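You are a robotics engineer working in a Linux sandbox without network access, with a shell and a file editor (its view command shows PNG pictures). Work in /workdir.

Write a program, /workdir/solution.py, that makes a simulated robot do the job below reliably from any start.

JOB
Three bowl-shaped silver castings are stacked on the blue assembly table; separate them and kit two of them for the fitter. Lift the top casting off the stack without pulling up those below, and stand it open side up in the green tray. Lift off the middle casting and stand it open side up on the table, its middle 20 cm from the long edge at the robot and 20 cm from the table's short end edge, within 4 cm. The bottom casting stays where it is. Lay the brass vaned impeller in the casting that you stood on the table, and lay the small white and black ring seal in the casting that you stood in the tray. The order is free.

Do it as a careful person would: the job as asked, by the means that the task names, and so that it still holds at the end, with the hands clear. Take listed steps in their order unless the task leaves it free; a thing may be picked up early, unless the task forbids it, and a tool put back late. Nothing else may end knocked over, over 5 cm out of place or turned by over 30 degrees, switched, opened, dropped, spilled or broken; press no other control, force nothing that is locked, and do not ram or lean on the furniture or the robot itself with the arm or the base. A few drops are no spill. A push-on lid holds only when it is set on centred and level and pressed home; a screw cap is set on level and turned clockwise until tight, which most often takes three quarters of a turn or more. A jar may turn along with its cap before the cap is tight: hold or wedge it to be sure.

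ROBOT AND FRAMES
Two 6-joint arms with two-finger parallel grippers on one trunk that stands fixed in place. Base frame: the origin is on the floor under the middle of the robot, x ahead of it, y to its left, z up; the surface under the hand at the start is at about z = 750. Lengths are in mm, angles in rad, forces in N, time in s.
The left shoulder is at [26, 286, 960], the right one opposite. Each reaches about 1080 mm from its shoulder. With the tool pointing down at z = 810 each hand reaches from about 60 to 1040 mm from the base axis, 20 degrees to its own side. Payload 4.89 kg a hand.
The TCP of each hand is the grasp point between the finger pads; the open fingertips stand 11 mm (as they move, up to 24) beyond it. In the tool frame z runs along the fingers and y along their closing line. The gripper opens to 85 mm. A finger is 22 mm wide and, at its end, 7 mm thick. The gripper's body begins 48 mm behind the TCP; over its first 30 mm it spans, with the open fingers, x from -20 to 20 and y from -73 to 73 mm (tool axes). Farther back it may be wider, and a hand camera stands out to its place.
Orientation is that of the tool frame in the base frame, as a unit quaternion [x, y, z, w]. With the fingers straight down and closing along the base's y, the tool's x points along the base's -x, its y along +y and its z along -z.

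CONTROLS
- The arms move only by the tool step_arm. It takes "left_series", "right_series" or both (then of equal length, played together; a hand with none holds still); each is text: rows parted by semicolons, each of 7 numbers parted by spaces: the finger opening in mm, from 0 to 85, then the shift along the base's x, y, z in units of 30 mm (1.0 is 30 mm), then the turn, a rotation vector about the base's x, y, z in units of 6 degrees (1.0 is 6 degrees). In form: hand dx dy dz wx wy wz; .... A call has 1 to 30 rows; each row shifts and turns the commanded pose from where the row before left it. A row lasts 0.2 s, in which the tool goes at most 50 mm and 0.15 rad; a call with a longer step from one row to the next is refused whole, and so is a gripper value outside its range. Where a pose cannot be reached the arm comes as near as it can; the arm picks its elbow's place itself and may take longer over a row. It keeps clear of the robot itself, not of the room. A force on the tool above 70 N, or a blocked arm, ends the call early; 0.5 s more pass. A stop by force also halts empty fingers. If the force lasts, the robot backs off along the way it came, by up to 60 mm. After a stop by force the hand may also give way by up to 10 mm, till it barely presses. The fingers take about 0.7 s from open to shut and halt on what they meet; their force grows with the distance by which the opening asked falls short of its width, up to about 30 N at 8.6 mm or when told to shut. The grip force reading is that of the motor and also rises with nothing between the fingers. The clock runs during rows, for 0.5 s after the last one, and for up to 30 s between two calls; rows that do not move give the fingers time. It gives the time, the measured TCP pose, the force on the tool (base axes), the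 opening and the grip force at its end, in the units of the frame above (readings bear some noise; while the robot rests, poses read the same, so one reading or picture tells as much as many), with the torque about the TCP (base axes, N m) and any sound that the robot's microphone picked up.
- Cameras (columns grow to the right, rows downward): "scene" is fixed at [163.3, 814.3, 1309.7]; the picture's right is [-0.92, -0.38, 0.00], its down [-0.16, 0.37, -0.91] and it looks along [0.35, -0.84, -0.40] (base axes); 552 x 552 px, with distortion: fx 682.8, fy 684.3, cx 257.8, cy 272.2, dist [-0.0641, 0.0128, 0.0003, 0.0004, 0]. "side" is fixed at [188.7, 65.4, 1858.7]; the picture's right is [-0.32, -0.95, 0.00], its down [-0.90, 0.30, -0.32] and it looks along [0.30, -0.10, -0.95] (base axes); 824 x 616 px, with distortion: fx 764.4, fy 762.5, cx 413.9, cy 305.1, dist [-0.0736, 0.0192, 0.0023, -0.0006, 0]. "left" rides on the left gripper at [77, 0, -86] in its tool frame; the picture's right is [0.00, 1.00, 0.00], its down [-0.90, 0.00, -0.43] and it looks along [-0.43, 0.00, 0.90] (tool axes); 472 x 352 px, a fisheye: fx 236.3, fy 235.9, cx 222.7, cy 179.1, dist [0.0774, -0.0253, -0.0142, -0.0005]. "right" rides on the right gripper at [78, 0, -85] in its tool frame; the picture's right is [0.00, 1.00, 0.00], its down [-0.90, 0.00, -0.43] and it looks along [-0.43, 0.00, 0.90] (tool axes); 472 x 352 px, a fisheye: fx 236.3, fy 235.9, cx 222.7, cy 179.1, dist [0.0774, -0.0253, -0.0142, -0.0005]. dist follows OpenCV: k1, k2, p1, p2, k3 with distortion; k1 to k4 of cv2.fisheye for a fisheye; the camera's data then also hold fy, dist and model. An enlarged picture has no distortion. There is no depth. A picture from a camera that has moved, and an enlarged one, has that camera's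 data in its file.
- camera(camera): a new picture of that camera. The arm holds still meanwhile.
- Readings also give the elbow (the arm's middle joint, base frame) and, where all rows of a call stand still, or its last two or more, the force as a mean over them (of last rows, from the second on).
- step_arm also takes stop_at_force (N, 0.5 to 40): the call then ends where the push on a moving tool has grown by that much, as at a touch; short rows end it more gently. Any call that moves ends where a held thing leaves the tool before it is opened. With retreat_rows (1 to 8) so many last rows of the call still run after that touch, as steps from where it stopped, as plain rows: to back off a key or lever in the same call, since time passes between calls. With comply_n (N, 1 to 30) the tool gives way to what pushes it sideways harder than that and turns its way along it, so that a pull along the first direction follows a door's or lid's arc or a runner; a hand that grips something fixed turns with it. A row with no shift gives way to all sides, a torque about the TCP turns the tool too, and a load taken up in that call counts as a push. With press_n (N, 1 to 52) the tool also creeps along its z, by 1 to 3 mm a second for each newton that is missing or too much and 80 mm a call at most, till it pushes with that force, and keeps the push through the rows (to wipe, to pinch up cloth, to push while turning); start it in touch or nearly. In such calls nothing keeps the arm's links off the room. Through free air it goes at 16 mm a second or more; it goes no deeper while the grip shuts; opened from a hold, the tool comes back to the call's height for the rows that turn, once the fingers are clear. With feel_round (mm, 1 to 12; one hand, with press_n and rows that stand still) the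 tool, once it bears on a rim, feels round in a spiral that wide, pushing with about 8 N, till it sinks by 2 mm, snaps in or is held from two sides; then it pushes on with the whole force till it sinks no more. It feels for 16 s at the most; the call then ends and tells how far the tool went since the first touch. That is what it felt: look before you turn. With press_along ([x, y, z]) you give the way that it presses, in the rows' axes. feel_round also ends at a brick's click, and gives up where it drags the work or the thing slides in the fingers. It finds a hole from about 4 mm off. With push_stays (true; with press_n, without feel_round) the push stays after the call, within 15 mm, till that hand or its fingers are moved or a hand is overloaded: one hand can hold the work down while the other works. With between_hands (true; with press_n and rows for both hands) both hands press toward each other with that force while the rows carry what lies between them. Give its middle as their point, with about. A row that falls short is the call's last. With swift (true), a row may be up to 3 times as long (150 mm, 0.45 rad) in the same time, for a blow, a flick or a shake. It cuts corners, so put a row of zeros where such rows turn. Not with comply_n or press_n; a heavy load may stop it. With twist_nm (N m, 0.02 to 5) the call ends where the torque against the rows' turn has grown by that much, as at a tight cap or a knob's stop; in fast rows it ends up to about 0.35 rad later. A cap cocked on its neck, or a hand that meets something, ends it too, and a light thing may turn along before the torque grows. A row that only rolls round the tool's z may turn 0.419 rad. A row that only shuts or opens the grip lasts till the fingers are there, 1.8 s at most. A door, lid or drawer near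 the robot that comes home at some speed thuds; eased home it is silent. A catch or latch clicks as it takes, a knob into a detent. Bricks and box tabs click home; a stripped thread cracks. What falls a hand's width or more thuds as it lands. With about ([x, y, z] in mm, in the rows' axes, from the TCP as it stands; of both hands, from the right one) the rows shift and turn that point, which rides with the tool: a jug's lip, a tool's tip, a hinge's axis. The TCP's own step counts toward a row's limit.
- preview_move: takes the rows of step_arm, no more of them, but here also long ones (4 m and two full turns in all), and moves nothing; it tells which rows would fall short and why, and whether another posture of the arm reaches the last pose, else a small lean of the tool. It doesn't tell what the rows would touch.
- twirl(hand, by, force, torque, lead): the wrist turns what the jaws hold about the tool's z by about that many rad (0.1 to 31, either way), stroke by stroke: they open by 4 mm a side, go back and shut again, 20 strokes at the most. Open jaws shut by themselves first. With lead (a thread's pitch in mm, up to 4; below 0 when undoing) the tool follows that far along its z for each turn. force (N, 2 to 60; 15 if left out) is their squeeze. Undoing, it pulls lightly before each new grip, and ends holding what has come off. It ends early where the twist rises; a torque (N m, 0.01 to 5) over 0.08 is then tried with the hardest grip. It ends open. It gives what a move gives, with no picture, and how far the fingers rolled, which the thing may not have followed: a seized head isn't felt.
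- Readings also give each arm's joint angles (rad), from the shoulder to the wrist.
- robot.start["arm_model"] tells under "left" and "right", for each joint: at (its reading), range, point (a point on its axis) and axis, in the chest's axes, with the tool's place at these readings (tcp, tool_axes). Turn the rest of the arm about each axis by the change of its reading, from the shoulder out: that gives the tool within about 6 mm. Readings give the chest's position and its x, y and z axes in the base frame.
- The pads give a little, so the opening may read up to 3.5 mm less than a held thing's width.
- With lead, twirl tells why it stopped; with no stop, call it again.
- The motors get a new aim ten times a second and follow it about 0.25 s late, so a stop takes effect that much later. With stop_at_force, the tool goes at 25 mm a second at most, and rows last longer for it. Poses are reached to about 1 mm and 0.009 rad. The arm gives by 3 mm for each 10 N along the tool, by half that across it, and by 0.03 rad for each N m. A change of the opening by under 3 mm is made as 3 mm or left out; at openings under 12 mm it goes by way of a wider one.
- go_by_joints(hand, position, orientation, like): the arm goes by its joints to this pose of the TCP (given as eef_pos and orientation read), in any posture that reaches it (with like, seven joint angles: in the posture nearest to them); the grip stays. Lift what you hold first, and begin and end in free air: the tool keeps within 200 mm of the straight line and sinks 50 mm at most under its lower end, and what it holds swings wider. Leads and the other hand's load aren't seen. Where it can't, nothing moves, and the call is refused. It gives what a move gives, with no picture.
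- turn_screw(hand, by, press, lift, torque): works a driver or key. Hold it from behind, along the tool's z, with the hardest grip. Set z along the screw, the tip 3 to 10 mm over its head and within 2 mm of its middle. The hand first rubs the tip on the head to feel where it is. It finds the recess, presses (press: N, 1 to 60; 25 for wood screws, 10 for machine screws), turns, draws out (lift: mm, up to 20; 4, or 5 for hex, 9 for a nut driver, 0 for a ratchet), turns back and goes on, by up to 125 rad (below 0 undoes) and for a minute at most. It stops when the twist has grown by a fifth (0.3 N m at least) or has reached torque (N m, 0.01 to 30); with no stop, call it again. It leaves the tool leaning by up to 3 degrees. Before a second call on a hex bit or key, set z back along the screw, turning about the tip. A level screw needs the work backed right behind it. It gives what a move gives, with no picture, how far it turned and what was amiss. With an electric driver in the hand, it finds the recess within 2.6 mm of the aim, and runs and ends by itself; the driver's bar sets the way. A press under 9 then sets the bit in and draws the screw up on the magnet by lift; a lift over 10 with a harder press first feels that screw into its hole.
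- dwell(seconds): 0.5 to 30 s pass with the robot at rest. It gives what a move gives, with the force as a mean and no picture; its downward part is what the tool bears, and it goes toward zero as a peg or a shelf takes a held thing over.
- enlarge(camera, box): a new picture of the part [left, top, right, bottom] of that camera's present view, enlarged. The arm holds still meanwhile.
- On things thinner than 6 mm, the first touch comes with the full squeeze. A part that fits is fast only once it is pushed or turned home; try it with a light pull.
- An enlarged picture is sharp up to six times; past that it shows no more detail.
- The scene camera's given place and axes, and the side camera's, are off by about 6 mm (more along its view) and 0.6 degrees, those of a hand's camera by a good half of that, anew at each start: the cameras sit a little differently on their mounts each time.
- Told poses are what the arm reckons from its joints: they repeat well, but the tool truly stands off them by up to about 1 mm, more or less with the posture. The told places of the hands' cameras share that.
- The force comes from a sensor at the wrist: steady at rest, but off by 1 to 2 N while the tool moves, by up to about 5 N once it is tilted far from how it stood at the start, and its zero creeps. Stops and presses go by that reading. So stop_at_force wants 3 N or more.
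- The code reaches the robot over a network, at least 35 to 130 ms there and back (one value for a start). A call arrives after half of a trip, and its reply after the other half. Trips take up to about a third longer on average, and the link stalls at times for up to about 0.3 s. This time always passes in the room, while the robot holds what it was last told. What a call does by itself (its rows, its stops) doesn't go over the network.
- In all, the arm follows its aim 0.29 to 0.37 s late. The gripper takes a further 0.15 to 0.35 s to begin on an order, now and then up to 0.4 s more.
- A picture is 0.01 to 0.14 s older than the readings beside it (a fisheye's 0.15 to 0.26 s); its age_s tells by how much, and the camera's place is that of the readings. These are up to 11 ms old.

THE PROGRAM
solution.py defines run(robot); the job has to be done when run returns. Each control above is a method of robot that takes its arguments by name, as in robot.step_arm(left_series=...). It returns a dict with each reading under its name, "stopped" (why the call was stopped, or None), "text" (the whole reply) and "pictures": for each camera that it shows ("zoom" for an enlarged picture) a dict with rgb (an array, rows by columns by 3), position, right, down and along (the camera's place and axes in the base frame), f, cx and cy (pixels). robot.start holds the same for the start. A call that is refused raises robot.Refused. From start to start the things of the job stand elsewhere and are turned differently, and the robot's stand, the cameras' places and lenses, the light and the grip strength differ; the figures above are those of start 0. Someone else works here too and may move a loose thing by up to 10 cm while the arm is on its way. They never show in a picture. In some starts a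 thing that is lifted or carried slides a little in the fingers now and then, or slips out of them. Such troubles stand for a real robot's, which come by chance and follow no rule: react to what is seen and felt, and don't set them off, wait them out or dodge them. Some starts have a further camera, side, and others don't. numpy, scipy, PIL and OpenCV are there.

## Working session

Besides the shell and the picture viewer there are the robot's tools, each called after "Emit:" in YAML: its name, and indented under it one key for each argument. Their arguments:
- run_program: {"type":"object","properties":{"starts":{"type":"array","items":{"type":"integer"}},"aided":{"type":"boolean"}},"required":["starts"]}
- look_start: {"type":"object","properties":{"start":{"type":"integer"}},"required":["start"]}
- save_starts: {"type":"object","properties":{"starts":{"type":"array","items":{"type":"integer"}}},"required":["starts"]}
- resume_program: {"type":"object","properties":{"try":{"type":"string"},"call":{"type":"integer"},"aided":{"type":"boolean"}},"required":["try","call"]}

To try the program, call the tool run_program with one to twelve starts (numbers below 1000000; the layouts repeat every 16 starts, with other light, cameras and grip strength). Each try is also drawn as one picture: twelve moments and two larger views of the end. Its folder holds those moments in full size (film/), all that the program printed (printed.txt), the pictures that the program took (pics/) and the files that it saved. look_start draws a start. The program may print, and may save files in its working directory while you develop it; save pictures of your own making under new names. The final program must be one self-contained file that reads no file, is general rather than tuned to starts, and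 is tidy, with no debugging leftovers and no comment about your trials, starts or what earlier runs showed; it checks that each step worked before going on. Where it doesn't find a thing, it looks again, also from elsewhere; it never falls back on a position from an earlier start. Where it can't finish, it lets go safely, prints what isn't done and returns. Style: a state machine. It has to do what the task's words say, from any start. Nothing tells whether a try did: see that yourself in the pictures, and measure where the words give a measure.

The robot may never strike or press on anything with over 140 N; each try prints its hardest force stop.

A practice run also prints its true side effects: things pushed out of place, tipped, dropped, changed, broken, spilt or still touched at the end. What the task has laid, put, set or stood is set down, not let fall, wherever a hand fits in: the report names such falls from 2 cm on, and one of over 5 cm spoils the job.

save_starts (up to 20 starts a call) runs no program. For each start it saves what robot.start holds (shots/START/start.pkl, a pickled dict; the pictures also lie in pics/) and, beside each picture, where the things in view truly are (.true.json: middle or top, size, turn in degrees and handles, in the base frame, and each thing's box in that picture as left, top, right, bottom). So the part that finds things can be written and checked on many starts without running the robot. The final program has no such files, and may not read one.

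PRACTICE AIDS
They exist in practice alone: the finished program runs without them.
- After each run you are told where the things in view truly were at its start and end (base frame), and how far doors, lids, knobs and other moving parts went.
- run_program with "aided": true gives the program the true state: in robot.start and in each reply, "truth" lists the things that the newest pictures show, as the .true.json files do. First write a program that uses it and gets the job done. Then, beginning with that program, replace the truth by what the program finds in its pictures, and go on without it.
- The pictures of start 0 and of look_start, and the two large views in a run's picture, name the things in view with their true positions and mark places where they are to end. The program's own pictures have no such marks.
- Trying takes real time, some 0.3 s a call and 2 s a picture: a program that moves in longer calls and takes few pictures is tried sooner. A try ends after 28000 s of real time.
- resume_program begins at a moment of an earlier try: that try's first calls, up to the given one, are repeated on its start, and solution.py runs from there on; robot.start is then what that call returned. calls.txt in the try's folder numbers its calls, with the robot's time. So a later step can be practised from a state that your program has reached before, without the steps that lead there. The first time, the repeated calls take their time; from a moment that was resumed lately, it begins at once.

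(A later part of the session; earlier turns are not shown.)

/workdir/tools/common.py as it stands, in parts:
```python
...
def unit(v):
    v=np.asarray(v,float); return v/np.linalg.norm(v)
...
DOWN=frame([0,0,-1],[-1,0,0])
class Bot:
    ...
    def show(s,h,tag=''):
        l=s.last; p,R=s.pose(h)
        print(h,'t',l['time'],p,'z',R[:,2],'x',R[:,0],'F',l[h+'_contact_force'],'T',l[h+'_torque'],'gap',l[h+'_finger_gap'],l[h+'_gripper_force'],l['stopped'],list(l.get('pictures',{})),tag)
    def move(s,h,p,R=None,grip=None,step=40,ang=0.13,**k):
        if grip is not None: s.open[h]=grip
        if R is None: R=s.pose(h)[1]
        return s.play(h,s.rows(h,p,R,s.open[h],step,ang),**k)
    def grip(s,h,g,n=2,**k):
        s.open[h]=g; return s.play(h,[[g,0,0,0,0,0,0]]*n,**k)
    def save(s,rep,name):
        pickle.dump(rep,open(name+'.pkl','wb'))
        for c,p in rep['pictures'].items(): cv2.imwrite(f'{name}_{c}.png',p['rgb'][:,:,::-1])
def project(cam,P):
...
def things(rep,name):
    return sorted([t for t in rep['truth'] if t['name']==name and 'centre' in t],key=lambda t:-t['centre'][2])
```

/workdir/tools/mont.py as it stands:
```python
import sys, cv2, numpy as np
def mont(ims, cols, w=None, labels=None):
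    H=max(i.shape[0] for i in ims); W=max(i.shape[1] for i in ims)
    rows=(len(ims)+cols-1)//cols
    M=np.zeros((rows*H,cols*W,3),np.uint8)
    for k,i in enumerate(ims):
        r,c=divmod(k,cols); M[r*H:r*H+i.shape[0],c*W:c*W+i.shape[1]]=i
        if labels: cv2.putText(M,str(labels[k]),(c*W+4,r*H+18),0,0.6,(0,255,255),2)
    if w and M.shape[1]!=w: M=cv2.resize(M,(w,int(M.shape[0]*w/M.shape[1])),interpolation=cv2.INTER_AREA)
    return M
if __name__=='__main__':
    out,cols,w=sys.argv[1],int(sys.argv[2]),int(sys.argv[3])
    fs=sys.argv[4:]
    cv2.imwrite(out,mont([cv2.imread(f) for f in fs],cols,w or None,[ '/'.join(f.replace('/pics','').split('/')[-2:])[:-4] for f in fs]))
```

```bash
cd /workdir; ls runs/002_start0 runs/002_start0/pics | head -80; grep -v -e '^left_' -e '^right_' -e '^chest' runs/002_start0/printed.txt | cut -c1-330; cd runs/002_start0; python3 ../../tools/mont.py ../../v/a.png 4 0 imp1_zoom.png imp2_zoom.png imp3_zoom.png seal1_zoom.png stack1_zoom.png top1_zoom.png top2_zoom.png held0_left.png held1_zoom.png held2_zoom.png held2_left.png imp2_full_right.png
```

```text
runs/002_start0:
calls.txt
film
film.png
held0.pkl
held0_left.png
held0_scene.png
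held1.pkl
held1_full.pkl
held1_full_scene.png
held1_zoom.png
held2.pkl
held2_full.pkl
held2_full_scene.png
held2_left.png
held2_zoom.png
held3.pkl
held3_left.png
imp1.pkl
imp1_full.pkl
imp1_full_right.png
imp1_zoom.png
imp2.pkl
imp2_full.pkl
imp2_full_right.png
imp2_zoom.png
imp3.pkl
imp3_full.pkl
imp3_full_scene.png
imp3_zoom.png
pics
printed.txt
seal1.pkl
seal1_full.pkl
seal1_full_scene.png
seal1_zoom.png
solution.py
stack1.pkl
stack1_full.pkl
stack1_full_scene.png
stack1_zoom.png
top1.pkl
top1_full.pkl
top1_full_left.png
top1_zoom.png
top2.pkl
top2_full.pkl
top2_full_left.png
top2_zoom.png

runs/002_start0/pics:
000_left.json
000_left.png
000_right.json
000_right.png
000_scene.json
000_scene.png
000_side.json
000_side.png
002_right.json
002_right.png
003_zoom.json
003_zoom.png
007_right.json
007_right.png
008_zoom.json
008_zoom.png
009_scene.json
009_scene.png
010_zoom.json
010_zoom.png
012_scene.json
012_scene.png
013_zoom.json
013_zoom.png
014_scene.json
014_scene.png
015_zoom.json
015_zoom.png
017_left.json
[{'name': 'volute casting', 'centre': [517.0, -45.0, 897.0], 'size': [150.0, 150.0, 62.0], 'yaw': -96.0, 'tilt': 36, 'foot_top_z': [812.0, 983.0]}, {'name': 'finished tray', 'top': [654.0, 247.0, 754.0], 'size': [248.0, 188.0], 'yaw': 116.0}, {'name': 'volute casting', 'centre': [522.0, -54.0, 841.0], 'size': [150.0, 150.0, 62.0
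right t 2.5 [ 362.8 -347.1  858.7] z [ 0.  0. -1.] x [-1.  0.  0.] F [0.2, 0.4, 0.9] T [-0.05, 0.03, 0.0] gap 85.3 0.0 None [] 4.1s
time: 2.5
right joints allow a turn about the tool's z of: [3.142, -2.793]
dict_keys(['stopped', 'text', 'time', 'left_eef_pos', 'left_orientation', 'left_contact_force', 'left_torque', 'left_finger_gap', 'left_gripper_force', 'left_joint angles', 'left_elbow', 'right_eef_pos', 'right_orientation', 'right_contact_force', 'right_torque', 'right_finger_gap', 'right_gripper_force', 'right_joint angles', '
imp1 1.3406636714935303 4.58 times; it has an f, cx and cy of its own {'position': array([ 284.1, -346.6,  943.6]), 'right': array([-0.,  1.,  0.]), 'down': array([ 0.9 , -0.  ,  0.43]), 'along': array([ 0.43,  0.  , -0.9 ]), 'f': 1083.1, 'cx': 244.1, 'cy': 289.2, 'age_s': 0.197, 'rgb': (472, 472, 3)}
right t 4.0 [ 453.2 -346.5  787.3] z [-0. -0. -1.] x [-1. -0.  0.] F [-0.4, -0.6, 0.7] T [0.08, -0.07, 0.01] gap 85.3 0.1 None [] 1.9s
right t 5.5 [ 363.1 -347.5  787.6] z [ 0.  0. -1.] x [-1.  0. -0.] F [0.3, -0.4, 0.8] T [0.06, 0.04, 0.01] gap 85.3 0.0 None [] 2.4s
imp2 1.282982587814331 2.67 times; it has an f, cx and cy of its own {'position': array([ 283.7, -347. ,  872.7]), 'right': array([0., 1., 0.]), 'down': array([ 0.9 , -0.  ,  0.44]), 'along': array([ 0.44,  0.  , -0.9 ]), 'f': 630.2, 'cx': 238.0, 'cy': 125.9, 'age_s': 0.192, 'rgb': (472, 472, 3)}
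imp3 0.7532918453216553 9.12 times; it has an f, cx and cy of its own {'position': array([ 163.3,  814.3, 1309.7]), 'right': array([-0.92, -0.38,  0.  ]), 'down': array([-0.16,  0.37, -0.91]), 'along': array([ 0.35, -0.84, -0.4 ]), 'f': 6224.2, 'cx': -996.7, 'cy': 77.2, 'age_s': 0.088, 'rgb': (552, 552, 3)}
right t 8.3 [ 362.9 -346.9 1058. ] z [ 0. -0. -1.] x [-1. -0. -0.] F [0.0, 0.0, -0.1] T [-0.01, 0.0, 0.0] gap 85.3 0.1 None [] 4.0s
seal1 0.6907210350036621 10.98 times; it has an f, cx and cy of its own {'position': array([ 163.3,  814.3, 1309.7]), 'right': array([-0.92, -0.38,  0.  ]), 'down': array([-0.16,  0.37, -0.91]), 'along': array([ 0.35, -0.84, -0.4 ]), 'f': 7497.3, 'cx': 306.8, 'cy': -1116.6, 'age_s': 0.067, 'rgb': (552, 552, 3)}
stack1 1.1620445251464844 2.75 times; it has an f, cx and cy of its own {'position': array([ 163.3,  814.3, 1309.7]), 'right': array([-0.92, -0.38,  0.  ]), 'down': array([-0.16,  0.37, -0.91]), 'along': array([ 0.35, -0.84, -0.4 ]), 'f': 1877.6, 'cx': 269.9, 'cy': 190.9, 'age_s': 0.087, 'rgb': (552, 552, 3)}
left t 10.4 [ 472.5   30.3 1020.5] z [ 0.3  -0.49 -0.82] x [-0.95 -0.15 -0.25] F [0.2, 0.2, -0.8] T [-0.09, -0.06, 0.02] gap 85.3 0.0 None [] 2.6s
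top1 0.7726974487304688 1.83 times; it has an f, cx and cy of its own {'position': array([ 374.1,   60.9, 1072.1]), 'right': array([-0.  ,  0.86, -0.51]), 'down': array([0.73, 0.35, 0.58]), 'along': array([ 0.68, -0.38, -0.63]), 'f': 431.6, 'cx': 239.9, 'cy': 291.1, 'age_s': 0.232, 'rgb': (472, 472, 3)}
[[-0.94  0.17  0.29]
 [ 0.    0.87 -0.49]
 [-0.34 -0.47 -0.82]]
left t 11.9 [ 480.   -57.6 1001.4] z [ 0.29 -0.5  -0.82] x [-0.94 -0.   -0.33] F [0.4, 0.3, -0.9] T [-0.08, -0.06, 0.0] gap 55.1 0.1 None [] 2.4s
top2 0.9728307723999023 1.13 times; it has an f, cx and cy of its own {'position': array([ 383.2,  -14.1, 1047. ]), 'right': array([ 0.17,  0.87, -0.47]), 'down': array([0.73, 0.21, 0.65]), 'along': array([ 0.67, -0.45, -0.6 ]), 'f': 267.4, 'cx': 56.5, 'cy': 215.6, 'age_s': 0.233, 'rgb': (472, 472, 3)}
left t 15.6 [500.5 -92.3 943.2] z [ 0.29 -0.5  -0.82] x [-0.94  0.   -0.34] F [0.2, 0.2, -1.0] T [-0.09, -0.08, 0.02] gap 55.1 0.0 None [] 6.2s
left t 17.5 [502.6 -90.7 944.4] z [ 0.3  -0.49 -0.82] x [-0.94  0.01 -0.35] F [5.2, 4.1, 1.1] T [0.44, -0.5, -0.2] gap 15.9 30.2 None [] 2.7s
left t 18.8 [501.2 -91.3 951.8] z [ 0.29 -0.49 -0.82] x [-0.94  0.01 -0.34] F [1.9, 3.2, -4.5] T [0.06, -0.15, -0.09] gap 15.1 30.1 None [] 1.7s
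left t 19.9 [500.6 -91.6 962.2] z [ 0.29 -0.49 -0.82] x [-0.94  0.01 -0.34] F [2.0, 3.0, -4.8] T [-0.05, -0.11, -0.15] gap 13.6 29.6 None [] 1.5s
left t 21.0 [499.8 -92.2 973.3] z [ 0.29 -0.5  -0.82] x [-0.94  0.   -0.33] F [0.2, 0.3, -5.6] T [-0.22, -0.04, 0.0] gap 13.6 29.3 None [] 1.6s
left t 22.1 [500.4 -92.7 983.4] z [ 0.29 -0.5  -0.82] x [-0.94  0.   -0.33] F [-0.1, 0.3, -5.6] T [-0.22, -0.06, 0.01] gap 13.6 29.8 None [] 1.4s
held1 0.7749605178833008 2.29 times; it has an f, cx and cy of its own {'position': array([ 163.3,  814.3, 1309.7]), 'right': array([-0.92, -0.38,  0.  ]), 'down': array([-0.16,  0.37, -0.91]), 'along': array([ 0.35, -0.84, -0.4 ]), 'f': 1564.0, 'cx': 270.8, 'cy': 274.1, 'age_s': 0.086, 'rgb': (552, 552, 3)}
left t 23.6 [ 500.3  -92.5 1013.2] z [ 0.29 -0.5  -0.82] x [-0.94  0.   -0.33] F [0.4, 0.0, -5.5] T [-0.17, -0.02, 0.01] gap 13.6 30.1 None [] 2.3s
left t 25.2 [ 500.5  -92.6 1013.8] z [ 0.3  -0.5  -0.82] x [-0.94 -0.   -0.34] F [0.0, -0.2, -5.8] T [-0.19, -0.07, 0.03] gap 13.6 30.2 None [] 
time: 25.2
left t 27.7 [ 500.3  -92.5 1013.3] z [ 0.   -0.01 -1.  ] x [-1.    0.09 -0.  ] F [0.3, -0.3, -4.9] T [-0.18, 0.0, 0.02] gap 13.6 29.8 None [] 4.0s
left t 29.3 [ 500.4  -92.6 1013.9] z [-0. -0. -1.] x [-1.    0.09  0.  ] F [0.0, -0.1, -4.1] T [-0.21, -0.01, 0.01] gap 13.6 29.9 None [] 
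held2 0.9831187725067139 2.29 times; it has an f, cx and cy of its own {'position': array([ 163.3,  814.3, 1309.7]), 'right': array([-0.92, -0.38,  0.  ]), 'down': array([-0.16,  0.37, -0.91]), 'along': array([ 0.35, -0.84, -0.4 ]), 'f': 1561.2, 'cx': 271.0, 'cy': 389.1, 'age_s': 0.091, 'rgb': (552, 552, 3)}
[{'name': 'volute casting', 'centre': [496.0, -37.0, 978.0], 'size': [150.0, 150.0, 62.0], 'yaw': -80.0, 'tilt': 18, 'foot_top_z': [921.0, 1036.0]}, {'name': 'volute casting', 'centre': [513.0, -50.0, 839.0], 'size': [150.0, 150.0, 62.0], 'yaw': -80.0, 'tilt': 9, 'foot_top_z': [796.0, 883.0]}, {'name': 'volute casting', 'centre'
left t 40.2 [ 500.4  -92.6 1013.9] z [-0. -0. -1.] x [-1.    0.09  0.  ] F [0.1, 0.2, -4.3] T [-0.24, -0.01, 0.0] gap 13.6 29.5 None [] 
[{'name': 'volute casting', 'centre': [495.0, -37.0, 978.0], 'size': [150.0, 150.0, 62.0], 'yaw': -80.0, 'tilt': 18, 'foot_top_z': [920.0, 1036.0]}, {'name': 'volute casting', 'centre': [513.0, -50.0, 839.0], 'size': [150.0, 150.0, 62.0], 'yaw': -80.0, 'tilt': 9, 'foot_top_z': [796.0, 883.0]}, {'name': 'volute casting', 'centre'
```

View /workdir/v/a.png

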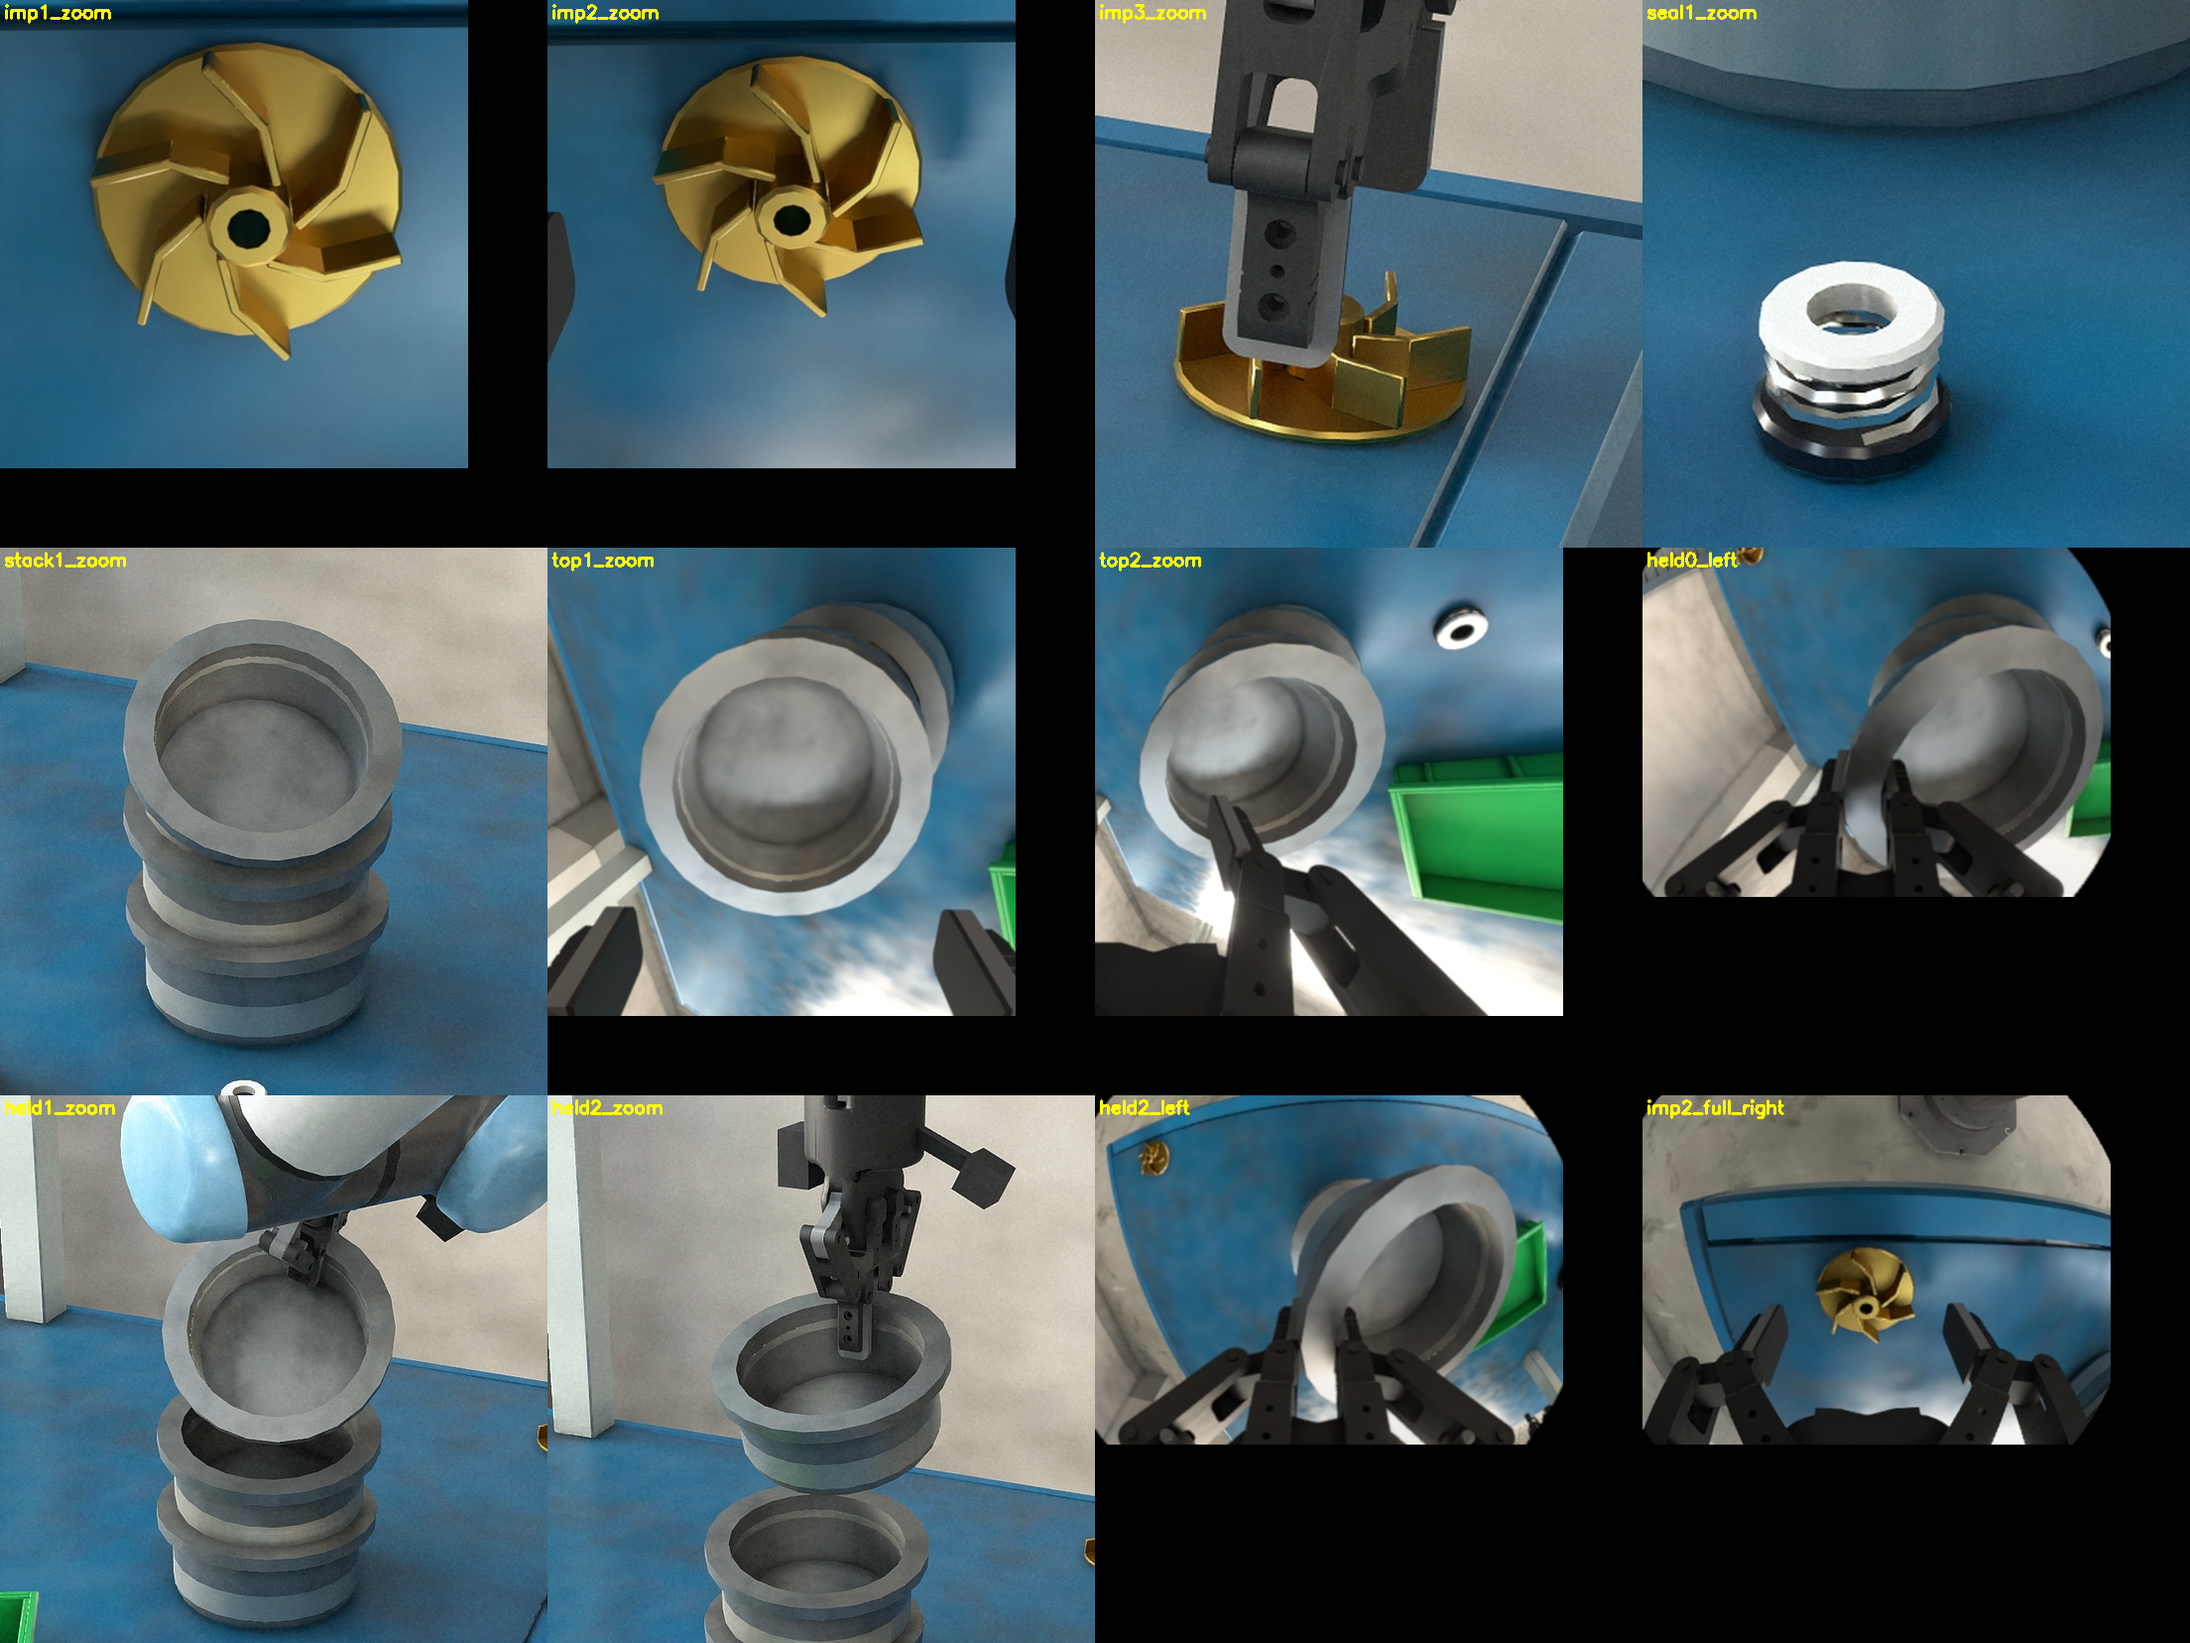

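```bash
cd /workdir; cat > tools/fit0.py <<'E'
import sys; sys.path.insert(0,'/workdir')
from tools.common import *
from scipy.optimize import least_squares
from scipy.ndimage import map_coordinates
def circ(c,a,r,h=0,n=120):
    e1=unit(np.cross(a,[1,0,0])); e2=np.cross(a,e1); t=np.arange(n)*2*np.pi/n
    return c+a*h+r*(np.outer(np.cos(t),e1)+np.outer(np.sin(t),e2))
def ax(p): return unit([p[0],p[1],1])
def edges(cam,P,w):
    g=cv2.GaussianBlur(cam['rgb'].astype(np.float32),(0,0),1.0)
    u=project(cam,P); t=np.roll(u,-1,0)-np.roll(u,1,0); n=np.stack([t[:,1],-t[:,0]],1); n/=np.linalg.norm(n,axis=1)[:,None]
    s=np.arange(-w,w+.1,.5); q=u[:,None]+n[:,None]*s[None,:,None]
    v=cv2.remap(g,q[...,0].astype(np.float32),q[...,1].astype(np.float32),cv2.INTER_LINEAR)
    d=np.linalg.norm(np.gradient(v,axis=1),axis=2); k=d.argmax(1)
    return u+n*s[k][:,None],n,(d.max(1)>1.0)&(k>0)&(k<len(s)-1)
def fit(cams,c,a,ri=56,free=False,ws=(16,10,6,4,3)):
    x=np.r_[c,a[0]/a[2],a[1]/a[2],ri]
    for w in ws:
        obs=[(cam,j)+edges(cam,circ(x[:3],ax(x[3:5]),[74.8,x[5]][j]),w) for cam in cams for j in (0,1)]
        def f(x): return np.concatenate([(((project(cam,circ(x[:3],ax(x[3:5]),[74.8,x[5]][j]))-e)*n).sum(1))[ok] for cam,j,e,n,ok in obs])
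        r=least_squares(f,x,loss='cauchy',f_scale=1.5); x=r.x
    return x[:3],ax(x[3:5]),x[5],np.median(abs(r.fun))
def draw(cam,cs):
    im=cam['rgb'][:,:,::-1].copy()
    for P,col in cs:
        for u in project(cam,P): cv2.circle(im,(int(round(u[0])),int(round(u[1]))),1,col,-1)
    return im
def ld(f,c='zoom'): return pickle.load(open(f,'rb'))['pictures'][c]
if __name__=='__main__':
    d='runs/002_start0/'
    cams=[ld(d+n+'.pkl') for n in('stack1','top1','top2')]
    a=unit([-0.29,0.49,0.81]); c=np.array([517,-45,897])+31*a
    for cs in ([0],[1],[2],[1,2]):
        c1,a1,ri,e=fit([cams[i] for i in cs],c,a); print(cs,c1,a1,np.degrees(np.arccos(a1[2])),ri,e,'centre',c1-31*a1)
    from tools.mont import mont
    ims=[]
    for i in range(2):
        c1,a1,ri,e=fit([cams[i]],c,a)
        ims.append(cv2.resize(draw(cams[i],[(circ(c1,a1,75),(0,0,255)),(circ(c1,a1,ri),(0,0,255)),(circ(c1,a1,ri,-8),(0,255,0)),(circ(c1,a1,ri,-52),(255,0,0)),(circ(c1,a1,75,-8),(0,255,255))]),(800,800)))
    cv2.imwrite('v/a.png',mont(ims,2))
E
python3 tools/fit0.py
```

```text
[0] [524.79 -62.64 908.26] [-0.21  0.58  0.78] 38.34886516440184 56.32929532026179 1.0510465776823898 centre [531.39 -80.71 883.95]
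[1] [509.54 -28.76 920.31] [-0.29  0.51  0.81] 36.13775329592668 58.57545278288956 0.4001705393182554 centre [518.47 -44.71 895.28]
[2] [510.69 -28.81 921.27] [-0.29  0.51  0.81] 35.90720652674436 58.59326346599857 0.35418500970993283 centre [519.67 -44.62 896.16]
[1, 2] [509.78 -28.8  920.67] [-0.29  0.51  0.81] 35.95695843669914 58.458297288895764 0.7954822913799812 centre [518.79 -44.62 895.57]
```

View /workdir/v/a.png

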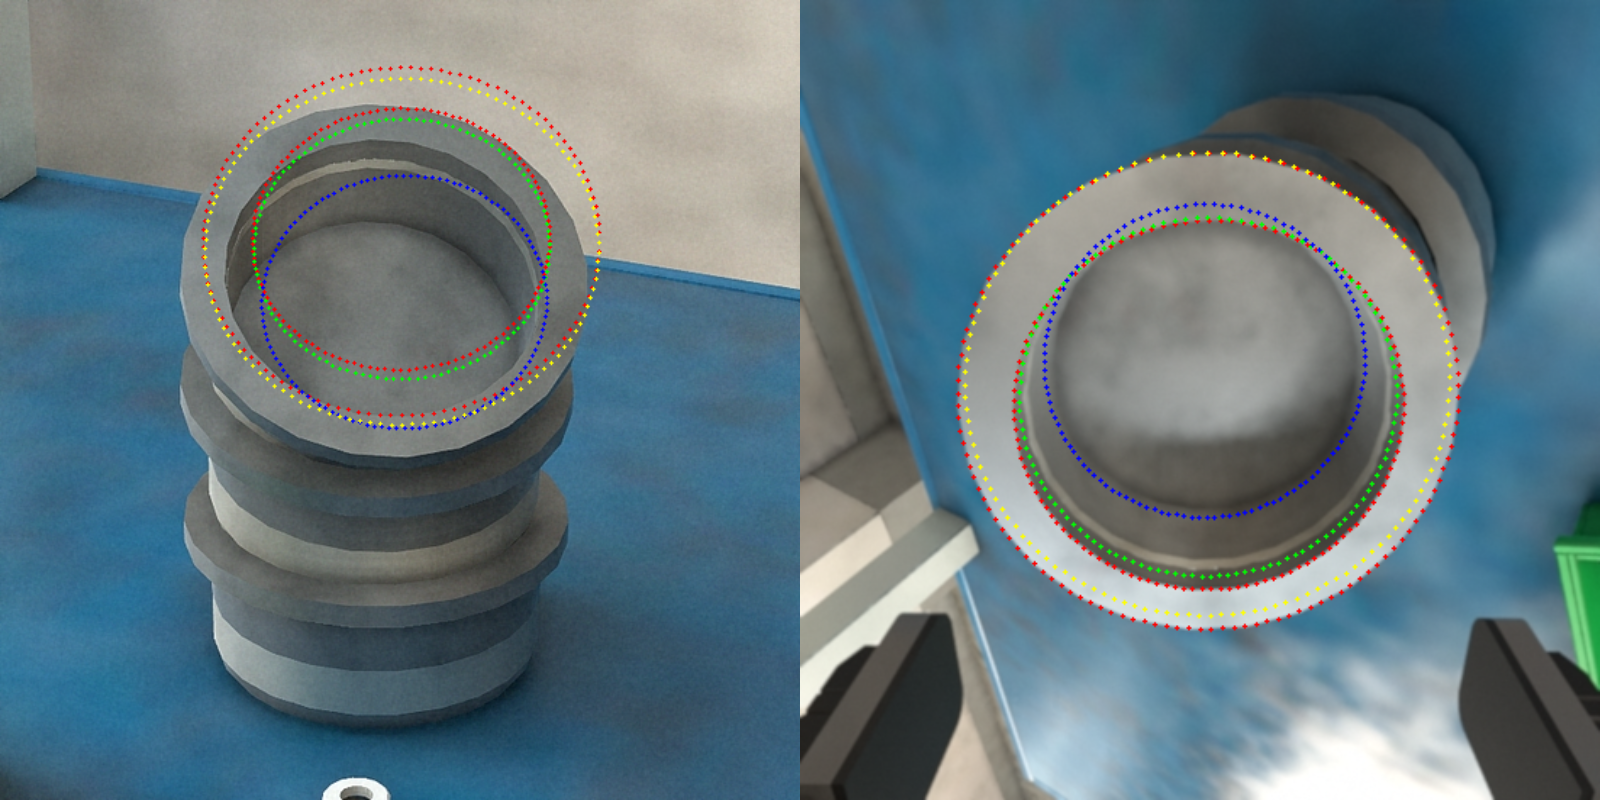

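```bash
cd /workdir; sed -n '/^from scipy.opt/,/^def draw/p' tools/fit0.py | sed '$d' > tools/fitlib.py; cat > tools/e2.py <<'E'
def grip_pose(c,a,o,beta,depth,rad=66.5):
    o=unit(o-a*(o@a)); z=-(a*np.cos(beta)+o*np.sin(beta)); y=-(o*np.cos(beta)-a*np.sin(beta))
    return c+o*rad-a*3+z*(depth-3),np.column_stack([np.cross(y,z),y,z])
def run(robot):
    b=Bot(robot); st=robot.start
    top=np.array(things(st,'volute casting')[0]['centre'])
    imp=np.array(things(st,'brass impeller')[0]['centre'])
    tray=np.array(things(st,'finished tray')[0]['centre'])
    def zoom(c,P,r,name):
        rep=robot.camera(camera=c); cam=rep['pictures'][c]
        u=project(cam,P)
        z=robot.enlarge(camera=c,box=[int(u[0]-r),int(u[1]-r),int(u[0]+r),int(u[1]+r)]); b.save(z,name)
    def tr(c='left'):
        r=robot.camera(camera=c); print('   TRUTH',[(t['centre'],t['yaw'],t['tilt']) for t in things(r,'volute casting')+things(r,'brass impeller')]); return r
    a=unit([-0.29,0.51,0.81]); c=top+31*a
    beta=np.radians(16)
    p,R=grip_pose(c,a,np.array([0,0,1.]),beta,12)
    b.move('left',p-R[:,2]*70,R,grip=50)
    b.move('left',p,R,stop_at_force=6)
    b.grip('left',0,3); tr()
    b.move('left',p+[0,0,20],step=5)
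    b.move('left',p+[0,0,60],step=15); r=tr(); b.save(r,'held1')
    o=np.array([-0.92,-0.38,0]); up=np.array([0,0,1.])
    p,R=grip_pose(np.array([tray[0],tray[1]-80,960]),up,o,beta,12)
    b.move('left',p,R,step=25,ang=0.08); r=tr(); b.save(r,'held2')
    zoom('scene',p,90,'side1')
    p,R=grip_pose(np.array([tray[0],tray[1],816]),up,o,beta,12)
    b.move('left',p+[0,0,80],R,step=25)
    b.move('left',p+[0,0,20],R,step=25)
    b.move('left',p+[0,0,-10],R,stop_at_force=4); tr()
    b.grip('left',40,3); tr()
    b.move('left',p-R[:,2]*60,R,step=15); r=tr()
    c=np.array(min(things(r,'volute casting'),key=lambda t:np.hypot(*(t['centre']-tray)[:2]))['centre'])+[0,0,31]
    for beta,depth in [(16,12),(12,18),(20,5),(8,12)]:
        print('=====',beta,depth)
        p,R=grip_pose(c,up,o,np.radians(beta),depth)
        b.move('left',p-R[:,2]*50,R,grip=40)
        b.move('left',p,R,step=15)
        b.grip('left',0,3); tr()
        b.move('left',p+[0,0,90],step=15); r=tr(); b.save(r,f'h_{beta}_{depth}')
        zoom('scene',p+[0,0,90],80,f'side_{beta}_{depth}')
        b.move('left',p+[0,0,20],step=15)
        b.move('left',p+[0,0,-10],R,stop_at_force=4)
        b.grip('left',40,3)
        b.move('left',p-R[:,2]*60,R,step=15); r=tr()
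        c=np.array(min(things(r,'volute casting'),key=lambda t:np.hypot(*(t['centre']-tray)[:2]))['centre'])+[0,0,31]
    print('floor')
    b.move('left',c+[0,0,60],DOWN,grip=0)
    b.move('left',c+[0,0,-10]); b.move('left',c+[0,0,-50],stop_at_force=4)
    for g in (60,68):
        b.move('left',c+[0,0,30],DOWN,grip=g); b.move('left',c+[0,0,-50],stop_at_force=4)
    b.move('left',c+[0,0,100],DOWN); tr()
    print('impeller')
    b.move('right',imp+[0,0,80],DOWN,grip=0)
    for dx in (0,-18):
        b.move('right',imp+[0,dx,45]); b.move('right',imp+[0,dx,10],stop_at_force=4); b.move('right',imp+[0,dx,45])
    for yaw in (0,15,30,45):
        R=Rot.from_euler('z',yaw,degrees=True).as_matrix()@DOWN
        b.move('right',[imp[0],imp[1],790],R,grip=85)
        b.move('right',[imp[0],imp[1],750+19+6],R)
        b.grip('right',0,3); zoom('right',imp,100,f'imp_{yaw}'); tr('right'); b.grip('right',85,3)
E
cat tools/common.py tools/e2.py > solution.py
```

```text
(no output)
```

Emit:
run_program:
  starts: [0]
  aided: true

```text
start 0: the program ran to its end; ended at 129 s after 115 calls; force stops 1, the hardest at 70 N; side effects: none; picture: runs/003_start0/film.png
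truly, at the start (base frame, mm): volute casting middle [517.0, -45.0, 897.0], turned -96.0 degrees; finished tray top [654.0, 247.0, 754.0], turned 116.0 degrees; volute casting middle [522.0, -54.0, 841.0], turned -90.0 degrees; brass impeller middle [363.0, -347.0, 758.0], turned 146.0 degrees; shaft seal middle [476.0, 73.0, 759.0], turned 120.0 degrees; cable hank middle [815.0, 336.0, 1135.0], turned -90.0 degrees; finished tray middle [654.0, 247.0, 770.0], turned 116.0 degrees; volute casting middle [520.0, -50.0, 781.0], turned -90.0 degrees; cable hank middle [815.0, 461.0, 1155.0], turned -90.0 degrees; submersible pump middle [427.0, 489.0, 904.0], turned -84.0 degrees
truly, at the end (base frame, mm): volute casting middle [658.0, 249.0, 785.0], turned 172.0 degrees; finished tray top [654.0, 247.0, 754.0], turned 116.0 degrees; volute casting middle [522.0, -54.0, 841.0], turned -90.0 degrees; brass impeller middle [363.0, -347.0, 758.0], turned 145.0 degrees; shaft seal middle [476.0, 73.0, 759.0], turned 120.0 degrees; finished tray middle [654.0, 247.0, 770.0], turned 116.0 degrees; cable hank middle [815.0, 336.0, 1135.0], turned -90.0 degrees; submersible pump middle [633.0, 532.0, 921.0], turned -96.0 degrees; submersible pump middle [427.0, 489.0, 904.0], turned -84.0 degrees; volute casting middle [520.0, -50.0, 781.0], turned -90.0 degrees; submersible pump middle [633.0, 630.0, 890.0], turned -89.0 degrees; submersible pump middle [429.0, 583.0, 890.0], turned -94.0 degrees; cable hank middle [1045.0, 300.0, 1135.0], turned -90.0 degrees
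6, -0.02, 0.0] gap 59.7 29.6 None [] 1.7s
   TRUTH [([522.0, -54.0, 841.0], -90.0, 11), ([658.0, 249.0, 785.0], 172.0, 0), ([520.0, -50.0, 781.0], -90.0, 0), ([363.0, -347.0, 758.0], 145.0, 0)]
right t 109.6 [ 363.2 -346.7  775.5] z [ 0. -0. -1.] x [-1.    0.01 -0.  ] F [0.1, -0.8, 0.0] T [0.1, 0.02, 0.01] gap 85.3 0.1 None [] 1.3s
right t 110.9 [ 363.2 -347.6  790. ] z [-0. -0. -1.] x [-0.96 -0.27  0.  ] F [-0.6, -0.2, 0.4] T [0.02, -0.08, 0.0] gap 85.3 0.0 None [] 1.0s
right t 111.8 [ 363.1 -346.7  774.9] z [ 0.  0. -1.] x [-0.97 -0.26 -0.  ] F [-0.2, -0.7, 1.1] T [0.09, -0.02, 0.0] gap 85.3 0.2 None [] 0.7s
right t 114.3 [ 362.6 -346.9  774.9] z [ 0.01  0.   -1.  ] x [-0.97 -0.26 -0.01] F [-0.2, -0.4, 0.6] T [0.07, -0.02, 0.02] gap 58.9 29.4 None [] 2.1s
   TRUTH [([522.0, -54.0, 841.0], -90.0, 11), ([658.0, 249.0, 785.0], 172.0, 0), ([520.0, -50.0, 781.0], -90.0, 0), ([363.0, -347.0, 758.0], 145.0, 0)]
right t 116.5 [ 362.6 -346.9  774.9] z [ 0.01  0.   -1.  ] x [-0.97 -0.26 -0.01] F [-0.2, -0.4, 0.4] T [0.06, -0.03, 0.0] gap 85.3 0.0 None [] 1.5s
right t 117.8 [ 362.5 -347.2  789.9] z [ 0. -0. -1.] x [-0.87 -0.5   0.  ] F [0.0, -0.6, 0.8] T [0.08, 0.01, 0.0] gap 85.3 0.0 None [] 1.0s
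right t 118.7 [ 363.9 -346.9  775.2] z [-0. -0. -1.] x [-0.87 -0.5   0.  ] F [0.2, 0.2, 0.6] T [-0.03, 0.02, 0.0] gap 85.3 0.1 None [] 0.7s
right t 121.2 [ 363.5 -347.1  775.3] z [ 0. -0. -1.] x [-0.87 -0.5   0.  ] F [-0.4, -0.5, 0.5] T [0.06, -0.03, 0.0] gap 59.7 29.7 None [] 2.1s
   TRUTH [([522.0, -54.0, 841.0], -90.0, 11), ([658.0, 249.0, 785.0], 172.0, 0), ([520.0, -50.0, 781.0], -90.0, 0), ([364.0, -347.0, 758.0], 145.0, 0)]
right t 123.2 [ 363.6 -347.2  775.3] z [-0.  0. -1.] x [-0.87 -0.5   0.  ] F [0.3, 0.0, 1.3] T [0.0, 0.03, 0.02] gap 85.3 0.0 None [] 1.3s
right t 124.5 [ 363.2 -346.4  789.8] z [ 0. -0. -1.] x [-0.71 -0.71 -0.  ] F [0.5, 0.2, -0.4] T [-0.02, 0.07, 0.0] gap 85.3 0.1 None [] 1.0s
right t 125.4 [ 362.7 -347.4  774.5] z [ 0. -0. -1.] x [-0.71 -0.71  0.  ] F [0.8, 0.0, 0.3] T [0.01, 0.12, 0.01] gap 85.3 0.1 None [] 0.7s
right t 127.3 [ 362.5 -346.9  774.8] z [ 0. -0. -1.] x [-0.71 -0.71  0.  ] F [-0.1, -0.1, 0.9] T [0.01, 0.02, -0.01] gap 58.9 29.4 None [] 1.8s
   TRUTH [([522.0, -54.0, 841.0], -90.0, 11), ([658.0, 249.0, 785.0], 172.0, 0), ([520.0, -50.0, 781.0], -90.0, 0), ([363.0, -347.0, 758.0], 145.0, 0)]
right t 129.3 [ 362.5 -346.9  774.8] z [ 0. -0. -1.] x [-0.71 -0.71  0.  ] F [0.5, 0.0, 0.8] T [0.01, 0.06, -0.01] gap 85.3 0.0 None [] 1.5s
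```

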